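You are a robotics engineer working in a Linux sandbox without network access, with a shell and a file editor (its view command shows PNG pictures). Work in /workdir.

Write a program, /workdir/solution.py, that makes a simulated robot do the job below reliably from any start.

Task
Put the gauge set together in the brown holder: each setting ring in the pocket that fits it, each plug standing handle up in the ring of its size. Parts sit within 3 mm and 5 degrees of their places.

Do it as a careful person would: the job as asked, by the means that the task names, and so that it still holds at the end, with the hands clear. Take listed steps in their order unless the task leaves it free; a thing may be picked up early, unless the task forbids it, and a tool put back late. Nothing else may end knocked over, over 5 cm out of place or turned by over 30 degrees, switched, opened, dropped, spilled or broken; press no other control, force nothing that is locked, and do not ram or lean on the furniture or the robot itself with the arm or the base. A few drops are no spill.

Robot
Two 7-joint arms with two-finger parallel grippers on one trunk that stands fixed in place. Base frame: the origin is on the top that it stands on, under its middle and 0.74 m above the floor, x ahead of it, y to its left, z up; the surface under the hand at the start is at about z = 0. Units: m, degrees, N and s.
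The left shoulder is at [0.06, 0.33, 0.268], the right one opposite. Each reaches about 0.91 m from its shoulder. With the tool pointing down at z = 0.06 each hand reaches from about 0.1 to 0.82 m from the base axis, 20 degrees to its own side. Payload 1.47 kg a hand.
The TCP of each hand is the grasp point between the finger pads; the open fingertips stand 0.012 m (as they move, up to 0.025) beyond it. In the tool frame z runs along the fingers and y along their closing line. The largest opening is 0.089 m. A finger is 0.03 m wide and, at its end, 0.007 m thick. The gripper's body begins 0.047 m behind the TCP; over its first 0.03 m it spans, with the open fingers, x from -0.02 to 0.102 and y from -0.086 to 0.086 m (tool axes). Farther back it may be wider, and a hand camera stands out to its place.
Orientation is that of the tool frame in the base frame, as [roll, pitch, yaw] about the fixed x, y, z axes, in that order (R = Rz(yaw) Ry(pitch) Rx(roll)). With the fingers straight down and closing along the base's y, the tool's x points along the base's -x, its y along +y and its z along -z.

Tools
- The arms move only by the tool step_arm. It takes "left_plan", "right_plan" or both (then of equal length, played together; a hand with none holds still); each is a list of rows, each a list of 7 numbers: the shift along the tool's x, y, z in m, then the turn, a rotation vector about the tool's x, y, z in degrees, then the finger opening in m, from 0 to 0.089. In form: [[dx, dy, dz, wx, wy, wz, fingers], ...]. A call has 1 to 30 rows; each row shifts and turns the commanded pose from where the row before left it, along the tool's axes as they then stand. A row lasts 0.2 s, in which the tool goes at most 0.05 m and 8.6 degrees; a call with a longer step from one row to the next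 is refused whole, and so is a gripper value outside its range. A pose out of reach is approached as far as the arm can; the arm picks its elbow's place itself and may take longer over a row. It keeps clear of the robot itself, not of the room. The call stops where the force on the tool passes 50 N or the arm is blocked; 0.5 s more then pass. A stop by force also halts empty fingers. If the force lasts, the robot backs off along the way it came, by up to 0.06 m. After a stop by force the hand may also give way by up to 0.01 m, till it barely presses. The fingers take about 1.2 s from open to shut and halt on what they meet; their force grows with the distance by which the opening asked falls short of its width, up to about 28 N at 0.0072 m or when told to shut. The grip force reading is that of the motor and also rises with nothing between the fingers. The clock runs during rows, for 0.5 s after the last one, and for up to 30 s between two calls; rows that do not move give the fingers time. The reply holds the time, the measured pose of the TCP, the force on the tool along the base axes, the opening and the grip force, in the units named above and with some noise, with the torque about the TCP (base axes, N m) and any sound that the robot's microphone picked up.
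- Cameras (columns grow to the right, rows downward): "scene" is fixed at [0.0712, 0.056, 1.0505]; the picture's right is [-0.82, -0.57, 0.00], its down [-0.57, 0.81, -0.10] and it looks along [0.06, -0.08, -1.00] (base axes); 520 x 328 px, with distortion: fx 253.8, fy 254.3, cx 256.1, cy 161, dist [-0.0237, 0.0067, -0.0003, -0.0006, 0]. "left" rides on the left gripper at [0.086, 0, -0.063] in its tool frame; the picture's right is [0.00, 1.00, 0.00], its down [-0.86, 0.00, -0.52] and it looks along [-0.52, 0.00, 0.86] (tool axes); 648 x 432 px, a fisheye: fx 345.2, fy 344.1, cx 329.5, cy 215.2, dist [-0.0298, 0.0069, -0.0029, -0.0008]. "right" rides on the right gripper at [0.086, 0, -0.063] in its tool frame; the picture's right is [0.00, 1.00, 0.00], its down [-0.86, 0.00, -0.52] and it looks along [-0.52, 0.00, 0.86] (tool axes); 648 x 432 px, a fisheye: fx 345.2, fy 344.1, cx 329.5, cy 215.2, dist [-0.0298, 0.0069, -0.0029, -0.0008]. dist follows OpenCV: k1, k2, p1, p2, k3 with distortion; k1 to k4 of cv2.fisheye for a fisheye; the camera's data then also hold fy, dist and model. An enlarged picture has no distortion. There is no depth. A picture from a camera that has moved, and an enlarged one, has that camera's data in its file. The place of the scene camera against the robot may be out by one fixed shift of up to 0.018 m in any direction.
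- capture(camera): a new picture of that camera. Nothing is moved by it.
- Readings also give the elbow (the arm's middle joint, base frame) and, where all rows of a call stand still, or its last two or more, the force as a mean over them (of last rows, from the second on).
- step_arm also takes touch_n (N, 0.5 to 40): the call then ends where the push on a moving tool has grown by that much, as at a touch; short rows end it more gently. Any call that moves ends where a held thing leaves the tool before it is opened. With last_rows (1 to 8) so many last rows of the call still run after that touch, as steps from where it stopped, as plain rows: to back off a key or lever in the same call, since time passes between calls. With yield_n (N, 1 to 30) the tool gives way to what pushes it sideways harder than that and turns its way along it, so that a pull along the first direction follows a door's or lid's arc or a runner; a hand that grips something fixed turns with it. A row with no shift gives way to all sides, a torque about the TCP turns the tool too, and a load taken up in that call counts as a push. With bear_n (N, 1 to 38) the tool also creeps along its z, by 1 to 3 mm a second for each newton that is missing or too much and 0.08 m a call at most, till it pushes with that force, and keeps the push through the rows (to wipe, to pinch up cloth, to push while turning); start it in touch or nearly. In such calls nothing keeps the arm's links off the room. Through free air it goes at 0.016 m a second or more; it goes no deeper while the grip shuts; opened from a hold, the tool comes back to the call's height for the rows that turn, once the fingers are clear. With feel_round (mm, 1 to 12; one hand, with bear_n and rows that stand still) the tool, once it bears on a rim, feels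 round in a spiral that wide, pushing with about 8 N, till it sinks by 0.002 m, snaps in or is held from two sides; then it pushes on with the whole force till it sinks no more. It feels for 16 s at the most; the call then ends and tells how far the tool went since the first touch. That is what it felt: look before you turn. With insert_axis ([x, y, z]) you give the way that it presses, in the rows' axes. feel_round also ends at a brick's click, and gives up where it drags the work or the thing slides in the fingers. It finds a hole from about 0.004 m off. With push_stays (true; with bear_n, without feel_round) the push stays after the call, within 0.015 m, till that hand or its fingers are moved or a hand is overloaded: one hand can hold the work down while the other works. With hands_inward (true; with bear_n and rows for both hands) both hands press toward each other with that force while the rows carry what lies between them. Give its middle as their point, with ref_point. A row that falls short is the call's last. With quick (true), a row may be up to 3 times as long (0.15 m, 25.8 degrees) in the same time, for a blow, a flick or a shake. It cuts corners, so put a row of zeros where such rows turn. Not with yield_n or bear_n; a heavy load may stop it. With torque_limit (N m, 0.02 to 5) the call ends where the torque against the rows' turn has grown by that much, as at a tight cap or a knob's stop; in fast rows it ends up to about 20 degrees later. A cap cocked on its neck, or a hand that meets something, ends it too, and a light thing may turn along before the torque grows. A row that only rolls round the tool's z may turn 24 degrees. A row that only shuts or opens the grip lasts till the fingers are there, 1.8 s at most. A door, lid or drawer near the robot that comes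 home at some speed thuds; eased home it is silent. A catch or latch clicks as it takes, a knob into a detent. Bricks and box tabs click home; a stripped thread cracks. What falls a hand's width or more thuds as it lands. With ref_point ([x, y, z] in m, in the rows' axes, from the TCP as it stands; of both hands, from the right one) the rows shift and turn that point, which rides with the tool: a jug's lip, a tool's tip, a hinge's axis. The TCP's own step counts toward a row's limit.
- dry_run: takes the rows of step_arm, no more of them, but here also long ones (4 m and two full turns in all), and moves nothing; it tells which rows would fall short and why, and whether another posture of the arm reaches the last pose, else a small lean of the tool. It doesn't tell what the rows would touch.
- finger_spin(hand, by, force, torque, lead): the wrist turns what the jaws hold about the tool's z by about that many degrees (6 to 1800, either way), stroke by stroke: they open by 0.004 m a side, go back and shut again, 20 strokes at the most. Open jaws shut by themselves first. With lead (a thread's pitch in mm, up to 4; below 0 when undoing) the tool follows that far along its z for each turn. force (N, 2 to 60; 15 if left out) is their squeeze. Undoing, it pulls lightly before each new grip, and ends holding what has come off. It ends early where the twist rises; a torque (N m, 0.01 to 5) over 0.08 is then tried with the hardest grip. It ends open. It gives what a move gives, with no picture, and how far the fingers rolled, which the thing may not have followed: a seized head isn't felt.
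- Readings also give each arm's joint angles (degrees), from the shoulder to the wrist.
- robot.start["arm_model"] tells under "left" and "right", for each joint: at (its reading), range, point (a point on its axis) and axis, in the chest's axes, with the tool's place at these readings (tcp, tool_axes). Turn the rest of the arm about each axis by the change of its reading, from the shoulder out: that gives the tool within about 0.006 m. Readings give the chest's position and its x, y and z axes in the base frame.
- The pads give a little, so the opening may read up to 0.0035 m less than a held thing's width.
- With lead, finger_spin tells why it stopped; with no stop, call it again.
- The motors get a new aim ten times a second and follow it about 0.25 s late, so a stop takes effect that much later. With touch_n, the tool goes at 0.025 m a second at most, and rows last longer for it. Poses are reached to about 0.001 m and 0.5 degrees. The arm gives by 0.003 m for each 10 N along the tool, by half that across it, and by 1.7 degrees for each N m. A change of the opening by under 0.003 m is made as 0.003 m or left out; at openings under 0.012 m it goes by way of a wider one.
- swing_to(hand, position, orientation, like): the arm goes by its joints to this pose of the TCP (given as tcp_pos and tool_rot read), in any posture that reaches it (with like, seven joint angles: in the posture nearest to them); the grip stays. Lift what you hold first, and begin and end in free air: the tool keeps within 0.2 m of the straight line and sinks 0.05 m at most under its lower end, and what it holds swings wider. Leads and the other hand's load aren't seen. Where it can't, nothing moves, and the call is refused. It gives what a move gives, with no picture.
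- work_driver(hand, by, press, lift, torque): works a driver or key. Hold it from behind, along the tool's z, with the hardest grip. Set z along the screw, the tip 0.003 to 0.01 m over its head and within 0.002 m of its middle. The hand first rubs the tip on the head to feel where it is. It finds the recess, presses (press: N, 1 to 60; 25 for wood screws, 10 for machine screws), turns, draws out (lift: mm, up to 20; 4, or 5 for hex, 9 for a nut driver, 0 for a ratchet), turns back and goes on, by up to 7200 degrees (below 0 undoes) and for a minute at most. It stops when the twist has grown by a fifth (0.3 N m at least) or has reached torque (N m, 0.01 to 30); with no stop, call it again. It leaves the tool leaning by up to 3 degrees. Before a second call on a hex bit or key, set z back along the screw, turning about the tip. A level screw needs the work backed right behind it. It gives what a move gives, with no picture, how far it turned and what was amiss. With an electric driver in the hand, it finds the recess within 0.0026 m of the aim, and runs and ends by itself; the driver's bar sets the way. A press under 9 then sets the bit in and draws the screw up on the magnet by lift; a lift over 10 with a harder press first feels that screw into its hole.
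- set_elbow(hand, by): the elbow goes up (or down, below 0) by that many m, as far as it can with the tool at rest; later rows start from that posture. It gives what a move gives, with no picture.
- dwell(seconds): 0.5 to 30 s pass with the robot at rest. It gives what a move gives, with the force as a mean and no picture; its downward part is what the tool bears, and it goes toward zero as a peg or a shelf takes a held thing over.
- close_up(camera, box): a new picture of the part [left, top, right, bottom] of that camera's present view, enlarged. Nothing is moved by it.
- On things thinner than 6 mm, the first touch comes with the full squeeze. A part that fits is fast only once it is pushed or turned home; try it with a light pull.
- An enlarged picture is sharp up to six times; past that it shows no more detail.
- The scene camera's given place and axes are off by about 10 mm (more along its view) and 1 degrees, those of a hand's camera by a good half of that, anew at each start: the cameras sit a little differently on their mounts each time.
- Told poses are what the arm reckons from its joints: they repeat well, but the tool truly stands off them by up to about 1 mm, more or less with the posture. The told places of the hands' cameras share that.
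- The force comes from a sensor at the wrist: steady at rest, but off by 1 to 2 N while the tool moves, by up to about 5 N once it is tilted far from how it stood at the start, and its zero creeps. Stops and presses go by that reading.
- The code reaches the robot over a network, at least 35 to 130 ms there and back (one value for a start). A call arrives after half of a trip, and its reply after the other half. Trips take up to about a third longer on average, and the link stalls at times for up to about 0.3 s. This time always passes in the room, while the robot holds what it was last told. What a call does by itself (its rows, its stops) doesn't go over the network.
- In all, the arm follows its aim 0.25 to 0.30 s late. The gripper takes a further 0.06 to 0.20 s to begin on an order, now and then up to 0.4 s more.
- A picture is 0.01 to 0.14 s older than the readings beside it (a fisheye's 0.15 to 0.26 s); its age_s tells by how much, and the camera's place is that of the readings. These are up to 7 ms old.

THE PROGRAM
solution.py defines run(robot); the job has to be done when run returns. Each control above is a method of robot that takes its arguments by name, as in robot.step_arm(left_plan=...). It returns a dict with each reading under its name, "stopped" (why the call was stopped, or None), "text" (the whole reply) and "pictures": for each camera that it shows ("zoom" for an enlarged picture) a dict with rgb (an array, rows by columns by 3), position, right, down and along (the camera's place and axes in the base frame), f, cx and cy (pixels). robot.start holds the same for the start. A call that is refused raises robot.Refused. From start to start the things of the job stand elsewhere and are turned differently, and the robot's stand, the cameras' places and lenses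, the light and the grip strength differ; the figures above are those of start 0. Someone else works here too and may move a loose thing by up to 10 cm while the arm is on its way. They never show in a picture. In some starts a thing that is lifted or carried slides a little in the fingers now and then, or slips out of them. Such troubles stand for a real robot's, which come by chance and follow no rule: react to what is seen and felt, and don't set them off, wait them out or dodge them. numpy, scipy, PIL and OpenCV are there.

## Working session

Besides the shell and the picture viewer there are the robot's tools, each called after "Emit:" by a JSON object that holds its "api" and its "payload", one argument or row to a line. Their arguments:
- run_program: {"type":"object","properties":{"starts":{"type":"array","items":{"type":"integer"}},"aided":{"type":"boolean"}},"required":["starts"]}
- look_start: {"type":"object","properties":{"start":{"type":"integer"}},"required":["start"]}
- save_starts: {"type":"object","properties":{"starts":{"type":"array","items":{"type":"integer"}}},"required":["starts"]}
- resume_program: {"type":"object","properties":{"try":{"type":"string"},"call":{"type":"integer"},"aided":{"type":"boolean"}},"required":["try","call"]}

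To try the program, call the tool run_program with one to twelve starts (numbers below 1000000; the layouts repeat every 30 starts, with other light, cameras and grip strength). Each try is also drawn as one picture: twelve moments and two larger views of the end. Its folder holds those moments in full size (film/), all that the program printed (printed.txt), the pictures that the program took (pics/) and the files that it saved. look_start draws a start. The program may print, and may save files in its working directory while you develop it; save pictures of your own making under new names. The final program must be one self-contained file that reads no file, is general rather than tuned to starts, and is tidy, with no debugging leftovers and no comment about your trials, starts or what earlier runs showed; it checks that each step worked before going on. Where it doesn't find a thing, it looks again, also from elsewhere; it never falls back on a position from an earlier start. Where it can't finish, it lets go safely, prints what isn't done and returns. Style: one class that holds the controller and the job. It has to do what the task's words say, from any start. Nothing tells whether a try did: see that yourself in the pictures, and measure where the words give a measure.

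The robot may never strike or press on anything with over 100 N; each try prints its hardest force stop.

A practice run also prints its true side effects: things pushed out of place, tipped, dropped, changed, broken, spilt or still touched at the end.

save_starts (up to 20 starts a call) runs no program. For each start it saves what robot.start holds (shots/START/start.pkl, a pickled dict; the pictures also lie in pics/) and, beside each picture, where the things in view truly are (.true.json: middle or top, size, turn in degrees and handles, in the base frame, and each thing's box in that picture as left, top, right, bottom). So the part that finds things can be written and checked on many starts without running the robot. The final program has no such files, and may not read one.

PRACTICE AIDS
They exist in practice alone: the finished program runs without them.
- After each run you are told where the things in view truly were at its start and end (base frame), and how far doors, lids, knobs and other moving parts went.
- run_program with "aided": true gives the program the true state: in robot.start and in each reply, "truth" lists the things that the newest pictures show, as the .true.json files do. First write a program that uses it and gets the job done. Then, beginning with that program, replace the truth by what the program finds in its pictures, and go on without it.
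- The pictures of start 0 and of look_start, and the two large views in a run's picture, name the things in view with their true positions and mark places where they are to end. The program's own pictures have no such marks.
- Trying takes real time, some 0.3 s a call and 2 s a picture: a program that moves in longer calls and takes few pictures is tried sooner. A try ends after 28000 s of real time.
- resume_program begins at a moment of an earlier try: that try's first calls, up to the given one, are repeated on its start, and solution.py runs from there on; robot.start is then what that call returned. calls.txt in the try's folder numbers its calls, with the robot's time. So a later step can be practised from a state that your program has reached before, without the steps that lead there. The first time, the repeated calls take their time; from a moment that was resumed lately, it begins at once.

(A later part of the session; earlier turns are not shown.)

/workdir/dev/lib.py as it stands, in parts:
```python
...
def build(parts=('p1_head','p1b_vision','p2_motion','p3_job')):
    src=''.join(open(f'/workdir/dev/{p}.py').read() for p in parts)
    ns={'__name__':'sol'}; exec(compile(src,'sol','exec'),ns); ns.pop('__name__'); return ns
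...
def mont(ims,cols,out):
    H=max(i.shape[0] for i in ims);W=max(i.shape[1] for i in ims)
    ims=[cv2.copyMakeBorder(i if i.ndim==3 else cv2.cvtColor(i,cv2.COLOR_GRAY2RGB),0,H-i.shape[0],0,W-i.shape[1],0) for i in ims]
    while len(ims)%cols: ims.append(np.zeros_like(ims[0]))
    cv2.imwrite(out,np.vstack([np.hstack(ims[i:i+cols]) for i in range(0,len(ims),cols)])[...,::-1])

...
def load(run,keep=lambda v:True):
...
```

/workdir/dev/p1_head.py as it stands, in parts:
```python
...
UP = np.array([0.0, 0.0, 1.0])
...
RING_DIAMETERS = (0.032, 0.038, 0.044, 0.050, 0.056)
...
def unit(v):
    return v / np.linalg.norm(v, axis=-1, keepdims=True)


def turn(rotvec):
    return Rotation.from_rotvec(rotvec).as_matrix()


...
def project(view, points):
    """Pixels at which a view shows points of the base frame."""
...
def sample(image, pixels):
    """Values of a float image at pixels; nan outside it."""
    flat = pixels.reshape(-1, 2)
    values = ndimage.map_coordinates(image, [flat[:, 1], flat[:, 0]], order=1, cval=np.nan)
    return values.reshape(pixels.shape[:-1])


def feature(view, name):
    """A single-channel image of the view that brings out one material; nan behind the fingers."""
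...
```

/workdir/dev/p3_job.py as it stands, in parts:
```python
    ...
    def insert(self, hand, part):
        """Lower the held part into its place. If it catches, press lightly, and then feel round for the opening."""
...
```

```bash
cd /workdir; cp -r dev tmp/dev_bak4; for r in runs/024_*; do echo "== $r"; grep -E "REFUSED|blocked|real " $r/trace.txt | cut -c1-260; done; cat tr.sh; grep -n "blocked" runs/024_start117/trace.txt
```

```text
== runs/024_start105
137  177.3    REFUSED swing_to it found no way there; nothing moved [0.051 0.208 0.156] [111. -68.  -1. 173.  -8.  88. 152.]
139  178.9    REFUSED swing_to it found no way there; nothing moved [0.051 0.208 0.156] [111. -68.  -1. 173.  -8.  88. 152.]
141  181.2    REFUSED swing_to it found no way there; nothing moved [0.051 0.208 0.156] [111. -68.  -1. 173.  -8.  88. 152.]
143  183.5    REFUSED swing_to it found no way there; nothing moved [0.051 0.208 0.156] [121. -20.  -8. 155. 169. -59. -19.]
145  185.4    REFUSED swing_to it found no way there; nothing moved [0.051 0.208 0.156] [121. -20.  -8. 155. 169. -59. -19.]
147  187.0    REFUSED swing_to it found no way there; nothing moved [0.051 0.208 0.156] [121. -20.  -8. 155. 169. -59. -19.]
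149  188.8    REFUSED swing_to it found no way there; nothing moved [0.065 0.207 0.156] [  71.  -68.    1.  173.    9.   88. -150.]
151  189.9    REFUSED swing_to it found no way there; nothing moved [0.065 0.207 0.156] [  71.  -68.    1.  173.    9.   88. -150.]
153  191.1    REFUSED swing_to it found no way there; nothing moved [0.065 0.207 0.156] [  71.  -68.    1.  173.    9.   88. -150.]
156  196.9    REFUSED swing_to it found no way there; nothing moved [0.051 0.208 0.156] [  48.  -34.   45.  155. -167.  -60.  -62.]
158  198.7    REFUSED swing_to it found no way there; nothing moved [0.051 0.208 0.156] [  48.  -34.   45.  155. -167.  -60.  -62.]
160  200.3    REFUSED swing_to it found no way there; nothing moved [0.051 0.208 0.156] [  48.  -34.   45.  155. -167.  -60.  -62.]
161  200.3    REFUSED swing_to it found no way there; nothing moved [0.048 0.194 0.152] [  54.  -37.   25.  160. -162.  -56.  124.]
163  201.9    REFUSED swing_to it found no way there; nothing moved [0.048 0.194 0.152] [  54.  -37.   25.  160. -162.  -56.  124.]
165  203.2    REFUSED swing_to it found no way there; nothing moved [0.048 0.194 0.152] [  54.  -37.   25.  160. -162.  -56.  124.]
167  204.3    REFUSED swing_to it found no way there; nothing moved [0.055 0.191 0.152] [  46.  -38.   28.  160. -160.  -56.  137.]
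169  205.5    REFUSED swing_to it found no way there; nothing moved [0.055 0.191 0.152] [  46.  -38.   28.  160. -160.  -56.  137.]
171  206.8    REFUSED swing_to it found no way there; nothing moved [0.055 0.191 0.152] [  46.  -38.   28.  160. -160.  -56.  137.]
507  678.7  real 877.7662303447723 cpu 117.619830587 rss 295
== runs/024_start110
469  584.7  real 802.2379751205444 cpu 95.121274239 rss 300
== runs/024_start111
502  625.5  real 842.7057354450226 cpu 101.460475561 rss 291
== runs/024_start113
499  629.2  real 845.8254334926605 cpu 107.512637579 rss 291
== runs/024_start116
463  612.2  real 844.1533761024475 cpu 94.662962506 rss 290
== runs/024_start117
459  580.8    step_arm right {} [154.1, -376.5, 63.7] F [-0.8, 0.3, 0.6] w 0.0183  1 (right hand): the arm was blocked (arm near the robot's body) [] 
459  580.8    !! the right hand did not arrive: stopped in row 1 (right hand): the arm was blocked (arm near the robot's body); the commanded pose is now the measured one
553  683.8  real 912.9860768318176 cpu 120.528135281 rss 288
== runs/024_start122
487  635.3  real 823.3629081249237 cpu 99.984264436 rss 290
== runs/024_start124
532  708.6  real 900.768675327301 cpu 112.686566822 rss 290
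== runs/024_start126
461  588.9  real 778.4674179553986 cpu 94.651951538 rss 289
== runs/024_start130
 21   28.4  REFUSED swing_to it found no way there; nothing moved [ 0.145 -0.244  0.152] [   7.  -40.   22.  162. -163.  -57.   14.]
 23   30.1  REFUSED swing_to it found no way there; nothing moved [ 0.145 -0.244  0.152] [   7.  -40.   22.  162. -163.  -57.   14.]
 25   31.5  REFUSED swing_to it found no way there; nothing moved [ 0.145 -0.244  0.152] [   7.  -40.   22.  162. -163.  -57.   14.]
 26   31.5  REFUSED swing_to it found no way there; nothing moved [ 0.145 -0.244  0.152] [ 88. -41. -24. 163. 162. -58.  79.]
 28   32.8  REFUSED swing_to it found no way there; nothing moved [ 0.145 -0.244  0.152] [ 88. -41. -24. 163. 162. -58.  79.]
 30   33.8  REFUSED swing_to it found no way there; nothing moved [ 0.145 -0.244  0.152] [ 88. -41. -24. 163. 162. -58.  79.]
 33   36.6  REFUSED swing_to it found no way there; nothing moved [ 0.145 -0.244  0.152] [  91. -106.  -34.  177.  -35.  109.  -91.]
 35   38.6  REFUSED swing_to it found no way there; nothing moved [ 0.145 -0.244  0.152] [  91. -106.  -34.  177.  -35.  109.  -91.]
 37   41.2  REFUSED swing_to it found no way there; nothing moved [ 0.145 -0.244  0.152] [  91. -106.  -34.  177.  -35.  109.  -91.]
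511  624.9  real 840.9530324935913 cpu 101.472785623 rss 292
#!/bin/sh
# tr.sh run from to
awk -v a=$2 -v b=$3 '$1>=a && $1<=b' runs/$1/trace.txt | sed 's/it found no way there; nothing moved//; s/the force on the tool changed by as much as was asked/TOUCH/; s/it sank and bears again, or is held from two sides/SANK/; s/ size \[[^]]*\]//' | cut -c1-${4:-230}
271:459  580.8    step_arm right {} [154.1, -376.5, 63.7] F [-0.8, 0.3, 0.6] w 0.0183  1 (right hand): the arm was blocked (arm near the robot's body) [] 
272:459  580.8    !! the right hand did not arrive: stopped in row 1 (right hand): the arm was blocked (arm near the robot's body); the commanded pose is now the measured one
```

```bash
cd /workdir && ./tr.sh 024_start117 445 530 200 | head -90; ./tr.sh 024_start105 130 185 200 | grep -v REFUSED
```

```text
446  560.5    measure plug3 q0.92 sh[0.96 1.  ] at [224.4, -167.9, 12.2] tilt 0.0 err [-1.6, 1.1, 0.2] true tilt 0
446  560.5    sits -> True off [-0.7, 0.7, 0.2]
446  560.5  assemble the 25 mm plug
446  560.5    plan_grasp -> right cost 15.3 direct True stands True w 0.016 open 0.042 aside 0.0 z [-0.43  0.25 -0.87] q [-24. -26.  -2. 145.   1.  91.   4.]
452  571.8    measure plug4 q0.97 sh[1. 1.] at [150.3, -374.6, 0.5] tilt 0.0 err [-0.7, 0.4, 0.5] true tilt 0
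454  575.9    step_arm right {'touch_n': 4} [155.2, -377.4, 64.7] F [-0.8, 0.8, 0.5] w 0.0421  [] 
455  575.9    measure plug4 q0.78 sh[1. 1.] at [146.3, -372.5, -1.3] tilt 0.0 err [-4.7, 2.5, -1.3] true tilt 0
456  578.6    step_arm right {'touch_n': 4} [153.9, -376.4, 63.6] F [-0.7, 0.6, 0.4] w 0.0421  [] 
457  580.2    pick -> right cost 15.3 direct True q [-25. -30.  -4. 174.  -1.  66.   3.] w 0.0183 grip [25.2, -0.0, 60.4]
459  580.8    step_arm right {} [154.1, -376.5, 63.7] F [-0.8, 0.3, 0.6] w 0.0183  1 (right hand): the arm was blocked (arm near the robot's body) [] 
459  580.8    !! the right hand did not arrive: stopped in row 1 (right hand): the arm was blocked (arm near the robot's body); the commanded pose is now the measured one
459  580.8  recover 
459  580.8    set_aside right
462  582.7      low_path -> True 0.3 [ 16.   4.   9. 120.  30.  70.  56.]
463  587.4      step_arm right {} [345.1, -95.8, 159.4] F [-1.0, 1.1, 0.3] w 0.0  20 (right hand): the held thing left the tool ['heard: thud'] 
463  587.4      !! the right hand did not arrive: stopped in row 20 (right hand): the held thing left the tool; the commanded pose is now the measured one
463  587.4    !! the right hand did not arrive: stopped in row 20 (right hand): the held thing left the tool; the commanded pose is now the measured one
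463  587.4  recover 
464  589.2  recover 
464  589.2  assemble the 25 mm plug
464  589.2    search [ 0.33867986 -0.09056756  0.09444777]
490  615.3      inspect plug 1.37 [322.4, -127.9, 54.0] [0. 0. 1.]
496  621.2        measure plug4 q0.94 sh[1. 1.] at [322.7, -125.0, 0.3] tilt 0.0 err [-0.3, 0.0, 0.3] true tilt 0
496  621.2        measure plug0 q0.70 sh[0.93 1.  ] at [323.5, -118.6, 5.4] tilt 0.0 err [0.5, 6.4, 5.4] true tilt 0
496  621.2        measure plug1 q0.76 sh[0.95 1.  ] at [323.4, -120.0, 4.3] tilt 0.0 err [0.4, 5.0, 4.3] true tilt 0
496  621.2        measure plug2 q0.82 sh[0.98 1.  ] at [323.2, -121.7, 2.9] tilt 0.0 err [0.2, 3.3, 2.9] true tilt 0
496  621.2        measure plug3 q0.76 sh[0.93 1.  ] at [322.7, -123.1, 1.7] tilt 0.0 err [-0.3, 1.9, 1.7] true tilt 0
496  621.2        measure plug4 q0.97 sh[1. 1.] at [322.7, -125.1, 0.2] tilt 0.0 err [-0.3, -0.1, 0.2] true tilt 0
496  621.2        evidence 0 0.05
496  621.2        evidence 1 0.06
496  621.2        evidence 2 0.09
496  621.2        evidence 3 0.07
496  621.2        evidence 4 0.39
496  621.2    plan_grasp -> left cost 0.8 direct True stands True w 0.016 open 0.042 aside 0.0 z [ 0. -0. -1.] q [ 53.  12.   8. 106.  -2.  62.  25.]
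503  633.2    measure plug4 q0.71 sh[0.77 1.  ] at [323.7, -126.6, 4.5] tilt 0.0 err [0.7, -1.6, 4.5] true tilt 0
505  638.7    step_arm left {'touch_n': 4} [323.9, -126.3, 69.3] F [-0.2, -0.3, 0.3] w 0.0417  [] 
506  638.7    measure plug4 q0.93 sh[0.96 1.  ] at [322.1, -124.6, 0.4] tilt 0.0 err [-0.9, 0.4, 0.4] true tilt 0
507  639.6    step_arm left {'touch_n': 4} [321.9, -124.9, 65.6] F [-0.3, -0.1, 0.4] w 0.0417  [] 
508  641.1    pick -> left cost 0.8 direct True q [ 51.  23.  10. 115.  -6.  42.  28.] w 0.016 grip [-0.3, -0.0, 65.2]
511  643.0    low_path -> True 0.1 [71. 25.  3. 88. -1. 67. 28.]
512  645.6    carry -> True q [63. 28. 13. 92. -7. 61. 34.]
513  645.6    measure_grip -> [firm 0.95 0.87] plug4 q0.95 sh[1. 1.] at [224.8, -241.5, 95.9] tilt 0.2 err [-0.2, 0.5, 0.9] true tilt 0 grip [0.2, -0.3, 65.0] axis [ 0.2 -0. ]
513  645.6    measure ring4 q0.86 sh[0.92 1.  ] at [224.3, -242.3, 12.0] tilt 0.0 err [-0.7, -0.3, 0.0] true tilt 0
513  645.6    sits -> True off [-0.0, -1.1, 0.0]
513  645.6    sight_seat -> [-0.0, -1.1, 0.0]
515  647.5    measure_grip -> [firm 0.94 0.95] plug4 q0.94 sh[1. 1.] at [224.9, -242.0, 42.4] tilt 0.2 err [-0.2, -0.1, 0.4] true tilt 0 grip [0.4, -0.0, 65.0] axis [ 0.2 -0. ]
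517  653.0    step_arm left {'touch_n': 3} [223.7, -242.2, 77.6] F [-0.4, -0.4, 0.8] w 0.016  18 (left hand): TOUCH [] 
517  653.0    insert -> foot 12.6
522  657.8    measure plug4 q0.98 sh[1. 1.] at [224.5, -242.4, 12.5] tilt 0.0 err [-0.5, -0.4, 0.5] true tilt 0
522  657.8    sits -> True off [0.2, -1.1, 0.5]
522  657.8  final_check 
134  172.3    measure ring0 q0.80 sh[1.   0.75] at [379.1, 330.6, 0.0] tilt 0.0 err [-0.9, 0.6, 0.0] true tilt 0
134  172.3  inspect ring 1.54 [58.5, 213.2, 18.0] [-0.  0.  1.]
178  217.3    measure ring2 q0.72 sh[1. 1.] at [57.1, 214.0, 0.0] tilt 0.0 err [-0.9, 1.0, 0.0] true tilt 0
178  217.3  inspect plug 1.64 [354.2, -72.1, 54.0] [0. 0. 1.]
```

```bash
cd /workdir && sed -n 268,284p dev/p2_motion.py; cat dev/lib.py dev/ed.py tmp/t50.py
```

```text
        return costs

    def stopovers(self, hand, ends):
        """Postures with room all round that may lie between two others: arm raised, wrist as it is or nearly straight."""
        arms = [RAISED, FOLDED, ends[:, :4].mean(axis=0), *ends[:, :4]]
        arms += [[q[0], arm[1], q[2], arm[3]] for q in ends for arm in (RAISED, FOLDED)]
        wrists = [[roll, np.clip(bend, -most, most), spin] for roll, bend, spin in ends[:, 4:] for most in (0.35, np.pi)]
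        postures = np.array([np.r_[arm, wrist] for arm in arms for wrist in wrists])
        robot, walls, table = self.clearances(hand, postures)
        return postures[(robot > 0.02) & (walls > 0.03) & (table > 0.12)]

    def leave_other_arm(self, hand):
        """Draw a hand that is close to the other arm out to the front."""
        position, axes = self.aim[hand]
        front = (np.r_[0.36, 0.05 * SIDE[OTHER[hand]], position[2]], axes)
        if np.linalg.norm((position - self.arms[OTHER[hand]].points[0])[:2]) < 0.2 and self.in_reach(hand, front):
            self.go(hand, front)
import sys, pickle, glob, json, numpy as np, cv2, importlib
sys.path.insert(0,'/workdir')
def build(parts=('p1_head','p1b_vision','p2_motion','p3_job')):
    src=''.join(open(f'/workdir/dev/{p}.py').read() for p in parts)
    ns={'__name__':'sol'}; exec(compile(src,'sol','exec'),ns); ns.pop('__name__'); return ns
def logs(pat='009'):
    out={}
    for d in sorted(glob.glob(f'/workdir/runs/{pat}_start*')):
        try: out[int(d.split('start')[1])]=pickle.load(open(d+'/log.pkl','rb'))
        except FileNotFoundError: pass
    return dict(sorted(out.items()))
def mont(ims,cols,out):
    H=max(i.shape[0] for i in ims);W=max(i.shape[1] for i in ims)
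    ims=[cv2.copyMakeBorder(i if i.ndim==3 else cv2.cvtColor(i,cv2.COLOR_GRAY2RGB),0,H-i.shape[0],0,W-i.shape[1],0) for i in ims]
    while len(ims)%cols: ims.append(np.zeros_like(ims[0]))
    cv2.imwrite(out,np.vstack([np.hstack(ims[i:i+cols]) for i in range(0,len(ims),cols)])[...,::-1])

def draw(ns,view,fit,im=None):
    im=view.rgb.copy() if im is None else im
    marks,scale=ns['edge_marks'](view,fit.kind,fit.size,fit.pose)
    for m,c in zip(marks,((255,0,0),(255,255,0),(255,0,255))):
        for p in m.pixels:
            if np.isfinite(p).all() and abs(p).max()<2000: cv2.circle(im,tuple(np.int32(p*16)),20 if scale>1500 else 6,c,-1,cv2.LINE_AA,4)
    return im


def load(run,keep=lambda v:True):
    d=f'/workdir/runs/{run}'; L=pickle.load(open(d+'/log.pkl','rb'))
    files=sorted([f for f in glob.glob(d+'/pics/*.png') if '/000_' not in f],key=lambda f:int(f.split('/')[-1].split('_')[0]))
    files=[d+'/pics/000_right.png',d+'/pics/000_left.png']+files
    for v,f in zip(L['views'],files):
        if v.rgb is None and keep(v):
            v.rgb=cv2.imread(f)[...,::-1].copy(); h,w=v.rgb.shape[:2]; v.hidden=np.unpackbits(v.hidden)[:h*w].reshape(h,w).astype(bool)
    return L
def sub(path,old,new,cnt=1):
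    s=open(path).read()
    assert s.count(old)>=1,(path,old)
    assert cnt!=1 or s.count(old)==1,(path,old,s.count(old))
    open(path,'w').write(s.replace(old,new))
def between(path,a,b,new):
    s=open(path).read(); i=s.index(a); k=s.index(b,i)
    open(path,'w').write(s[:i]+new+s[k:])
h='dev/p1_head.py'; v='dev/p1b_vision.py'; m='dev/p2_motion.py'; j='dev/p3_job.py'
import sys; sys.path.insert(0,'dev')
from lib import *
ns=build(); globals().update(ns)
ims=[]
for run,skip in (('023_start37',3),('019_start44',5)):
    L=load(run,lambda v:any('ring' in t['name'] and 70<t['tilt']<110 for t in v.truth)) if run[:3]!='019' else pickle.load(open(f'runs/{run}/log.pkl','rb'))
    k=0; n=0
    for v in L['views']:
        T=[t for t in v.truth if 'ring' in t['name'] and 70<t['tilt']<110]
        if not T or v.rgb is None: continue
        p=project(v,np.array(T[0]['centre'])); s=v.focal[0]/np.linalg.norm(T[0]['centre']-v.origin); r=0.05*s
        if not(0<p[0]<v.rgb.shape[1] and 0<p[1]<v.rgb.shape[0]): continue
        k+=1
        if k%skip!=1 or n>=12: continue
        M=np.array([[100/r,0,100-100/r*p[0]],[0,100/r,100-100/r*p[1]]])
        ims.append(cv2.warpAffine(v.rgb,M,(200,200),flags=cv2.INTER_CUBIC)); n+=1
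    print(run,k,T)
mont(ims,6,'tmp/a.png')
```

```bash
cd /workdir && python3 tmp/t50.py 2>&1 | cut -c1-600
```

```text
023_start37 71 [{'name': 'setting ring', 'centre': [0.176, -0.031, 0.016], 'size': [0.032, 0.032, 0.018], 'yaw': 131.0, 'tilt': 90, 'foot_top_z': [-0.005, 0.037]}]
019_start44 40 [{'name': 'setting ring', 'centre': [0.785, 0.442, 0.021], 'size': [0.044, 0.044, 0.018], 'yaw': -102.0, 'tilt': 96, 'foot_top_z': [-0.01, 0.053]}]
```

View /workdir/tmp/a.png

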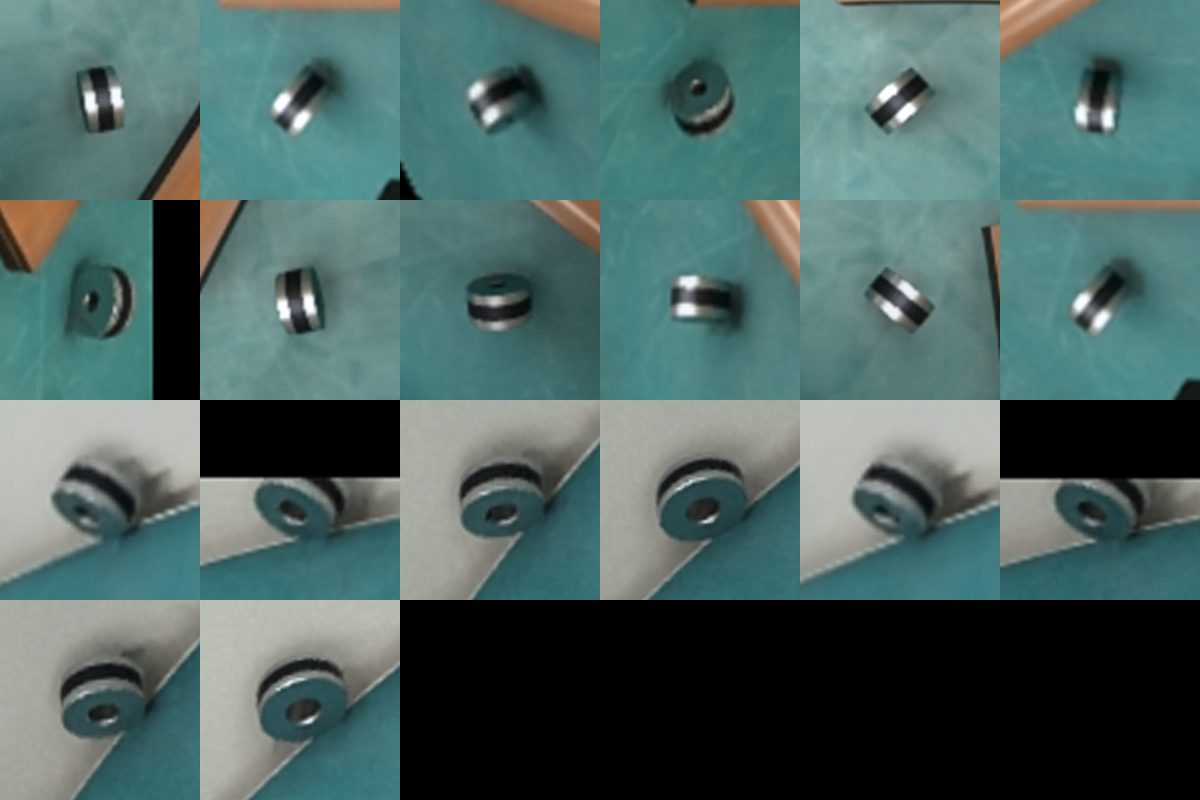

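```bash
cd /workdir && for r in runs/01[5-9]_* runs/02*; do n=$(grep -c "left the tool" $r/trace.txt 2>/dev/null); u=$(grep -E "ring[0-9].*true tilt 1[5-8][0-9]" $r/trace.txt 2>/dev/null| wc -l); t=$(grep -c "TEST DROP" $r/trace.txt 2>/dev/null); echo "$r slips $n updown $u testdrops $t"; done | awk '$5>0'; ls runs | wc -l; cat tmp/slips.py
```

```text
runs/016_start0 slips  updown 0 testdrops 
runs/017_start12 slips 0 updown 6 testdrops 8
runs/017_start7 slips 7 updown 7 testdrops 9
runs/018_start7 slips 7 updown 15 testdrops 10
runs/021_start0 slips  updown 0 testdrops 
runs/023_start63 slips 6 updown 13 testdrops 0
91
import glob,re,sys
for f in sorted(glob.glob('runs/0*_start*/trace.txt')):
    if f[5:8]<sys.argv[1]: continue
    part=None; tp=None; L=open(f).read().split('\n'); out=[]; nc=ns=0
    for i,l in enumerate(L):
        w=l.split()
        if len(w)<3: continue
        if w[2]=='assemble': part=' '.join(w[4:])
        if 'pick ->' in l: tp=float(w[1]); npick=int(w[0])
        if 'left the tool' in l and w[2] in('step_arm','swing_to'):
            pos=re.search(r'\[([^]]*)\]',l).group(1)
            nxt=next((x for x in L[i:] if 'inspect' in x),'')
            out.append(f"{part} {w[2][:5]} +{float(w[1])-tp:.1f}s at {[round(float(x)) for x in pos.split(',')]} -> {re.findall(r'\[[^]]*\]',nxt)[:1]}")
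    if out: print(f[5:-10],' | '.join(out))
```

```bash
cd /workdir && grep -nE "true tilt 1[5-8][0-9]|left the tool|assemble" runs/023_start63/trace.txt | cut -c1-200 | head -50; ls runs/023_start63 | head; ls runs/023_start63/pics | wc -l
```

```text
76:189  247.3  assemble the 8 mm ring
108:207  275.6    swing_to left {} [258.0, 161.0, 263.6] F [-0.9, -0.5, 0.3] w 0.0 hand): the held thing left the tool ['heard: thud'] (array([  26.,   -6.,    0.,  103.,  163.,  -61., -116.]), [70.0,
109:207  275.6    !! the left hand was stopped on its way: stopped (left hand): the held thing left the tool; the commanded pose is now the measured one
112:208  277.8  assemble the 8 mm ring
114:211  283.4      measure ring0 q0.92 sh[1. 1.] at [243.4, 150.3, 8.1] tilt 3.3 err [0.6, -1.2, 8.1] true tilt 180 size [0.032, 0.032]
125:216  290.0        measure ring0 q0.84 sh[1. 1.] at [242.2, 150.9, 0.0] tilt 0.0 err [-0.8, -0.1, 0.0] true tilt 180 size [0.032, 0.032]
130:216  290.0        measure ring0 q0.38 sh[0.08 1.  ] at [91.2, 276.9, 0.0] tilt 0.0 err [-151.8, 125.9, 0.0] true tilt 180 size [0.032, 0.032]
131:216  290.0        measure ring0 q0.35 sh[0.02 1.  ] at [37.8, 277.1, -0.0] tilt 0.0 err [-205.2, 126.1, -0.0] true tilt 180 size [0.032, 0.032]
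132:216  290.0        measure ring0 q0.20 sh[0.02 0.83] at [20.1, 299.1, -0.0] tilt 0.0 err [-222.9, 148.1, -0.0] true tilt 180 size [0.032, 0.032]
133:216  290.0        measure ring0 q0.14 sh[0.15 0.38] at [104.9, 302.9, 0.0] tilt 0.0 err [-138.1, 151.9, 0.0] true tilt 180 size [0.032, 0.032]
135:217  290.0        measure ring0 q0.77 sh[1.   0.83] at [242.1, 151.4, 0.0] tilt 0.0 err [-0.9, 0.4, 0.0] true tilt 180 size [0.032, 0.032]
137:223  300.9    measure ring0 q0.72 sh[1. 1.] at [242.2, 151.8, 0.0] tilt 0.0 err [-0.8, 0.8, 0.0] true tilt 180 size [0.032, 0.032]
139:226  307.2    measure ring0 q0.79 sh[0.73 1.  ] at [242.3, 152.5, 0.0] tilt 0.0 err [-0.7, 1.5, 0.0] true tilt 180 size [0.032, 0.032]
141:229  311.2    step_arm left {} [242.7, 151.7, 111.8] F [-0.4, -0.2, 0.6] w 0.0  5 (left hand): the held thing left the tool [] 
142:229  311.2    !! the left hand did not arrive: stopped in row 5 (left hand): the held thing left the tool; the commanded pose is now the measured one
145:232  314.4  assemble the 8 mm ring
177:259  348.9    measure_grip -> [SLID 0.70 0.80] ring0 q0.80 sh[0.98 0.83] at [174.2, 15.8, 94.3] tilt 2.4 err [0.9, 1.7, -0.7] true tilt 180 size [0.032, 0.032] grip [-0.2, 1.6, 33.7] axis [2.4 0. 
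179:261  350.8    measure_grip -> [firm 0.85 0.85] ring0 q0.85 sh[0.98 0.96] at [175.1, 16.1, 30.1] tilt 0.1 err [0.1, 2.1, -0.9] true tilt 178 size [0.032, 0.032] grip [-0.3, 1.4, 33.8] axis [2.4 0. 
184:270  370.7    measure ring0 q0.69 sh[0.98 1.  ] at [173.6, 15.0, 12.0] tilt 0.0 err [-0.4, 1.0, 0.0] true tilt 180 size [0.032, 0.032]
186:270  370.7  assemble the 12 mm ring
203:297  409.8  assemble the 16 mm ring
220:324  445.6  assemble the 20 mm ring
238:351  481.5  assemble the 25 mm ring
253:375  515.5  assemble the 8 mm plug
262:391  537.5    measure ring0 q0.89 sh[0.98 1.  ] at [174.0, 12.7, 12.0] tilt 0.0 err [0.0, -1.3, 0.0] true tilt 180 size [0.032, 0.032]
270:400  550.1  assemble the 12 mm plug
288:425  585.7  assemble the 16 mm plug
305:449  616.0  assemble the 20 mm plug
312:462  631.5    step_arm right {} [186.1, -556.8, 147.7] F [-0.4, -0.5, 0.7] w 0.0  5 (right hand): the held thing left the tool [] 
313:462  631.5    !! the right hand did not arrive: stopped in row 5 (right hand): the held thing left the tool; the commanded pose is now the measured one
316:463  633.2  assemble the 20 mm plug
372:525  701.7  assemble the 25 mm plug
calls.txt
film
film.png
log.pkl
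pics
printed.txt
solution.py
trace.txt
240
```

View /workdir/runs/023_start63/film.png

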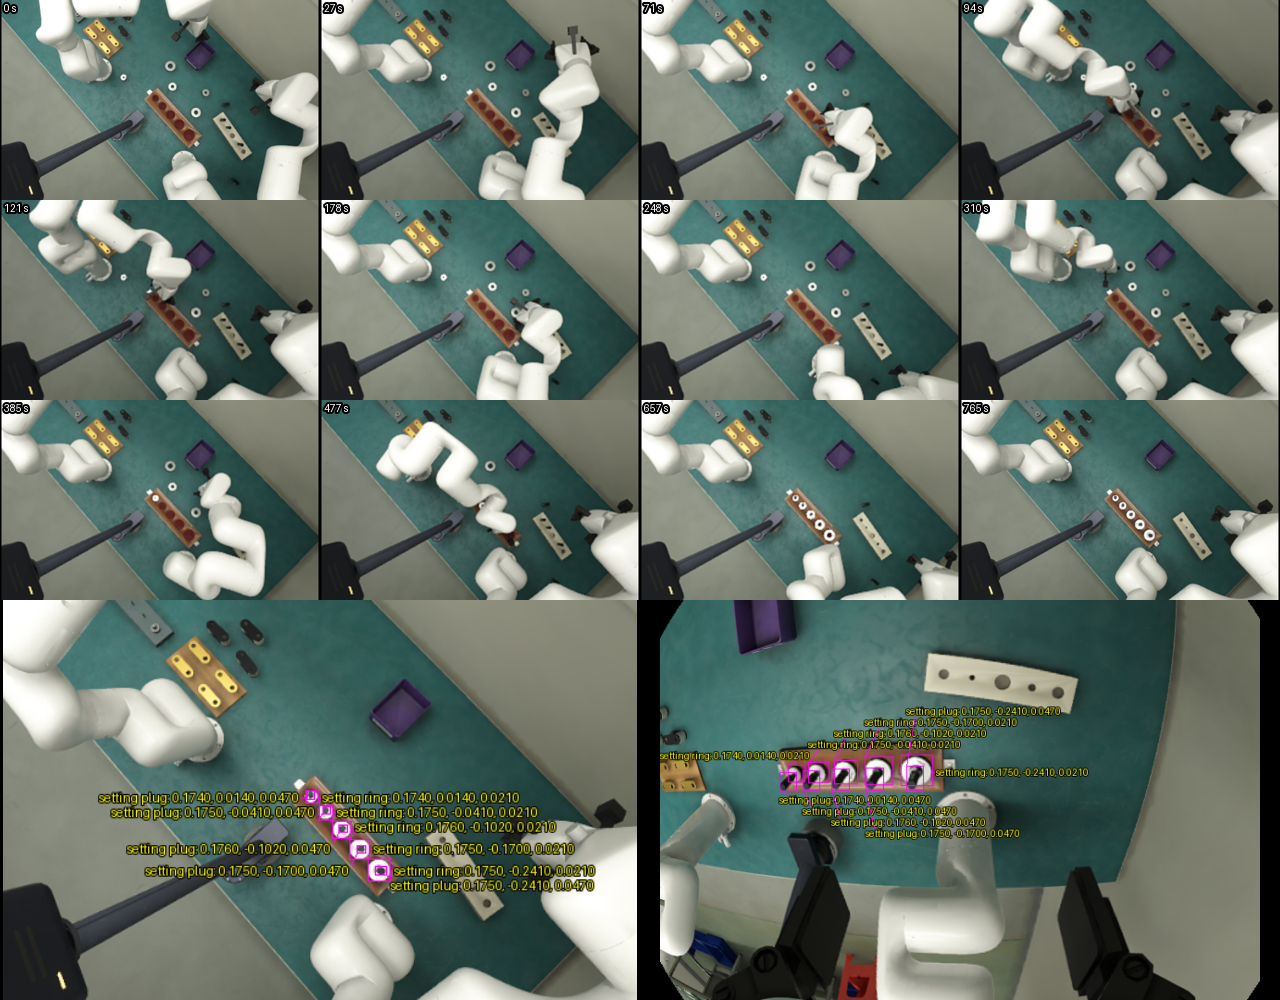

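```bash
cd /workdir && cat > tmp/t52.py <<'E'
import sys; sys.path.insert(0,'dev')
from lib import *
ns=build(); globals().update(ns)
ims=[]
L=load('024_start126',lambda v:getattr(v,'fit',None) is not None and v.fit.kind=='ring' and v.dist is None)
for v in L['views']:
    f=getattr(v,'fit',None)
    if v.rgb is None or f is None or f.kind!='ring' or f.quality<0.8: continue
    foot,axes=f.pose; eye=(v.origin-foot)@axes
    el=np.degrees(np.arctan2(eye[2],np.hypot(*eye[:2])))
    if el>62: continue
    d=unit(eye*[1,1,0]); zs=np.arange(0,0.018,0.0002)
    prof=np.nanmean([sample(feature(v,'light'),project(v,foot+(RING_DIAMETERS[f.size]/2*(turn(a*UP)@d)+zs[:,None]*UP)@axes.T)) for a in np.linspace(-.3,.3,9)],0)
    g=np.gradient(prof)
    print(f.size,round(el),'down',zs[10:45][np.nanargmin(g[10:45])].round(4),'up',zs[45:80][np.nanargmax(g[45:80])].round(4),np.round(prof[5::10],1))
    if len(ims)<8: ims.append(cv2.resize(v.rgb,(300,300)))
mont(ims,4,'tmp/a.png')
E
python3 tmp/t52.py
```

```text
1 51 down 0.0048 up 0.0136 [3.4 3.4 2.7 2.7 2.7 2.7 2.8 3.7 3.7]
2 51 down 0.005 up 0.0138 [3.3 3.3 2.9 2.7 2.7 2.7 2.7 3.6 3.6]
3 50 down 0.005 up 0.0138 [3.2 3.2 3.  2.7 2.7 2.7 2.7 3.4 3.4]
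4 51 down 0.0054 up 0.0136 [4.  4.2 4.1 3.3 3.3 3.3 3.3 4.3 4.3]
4 51 down 0.0052 up 0.0134 [4.  4.3 4.  3.2 3.2 3.2 3.3 4.2 4.2]
```

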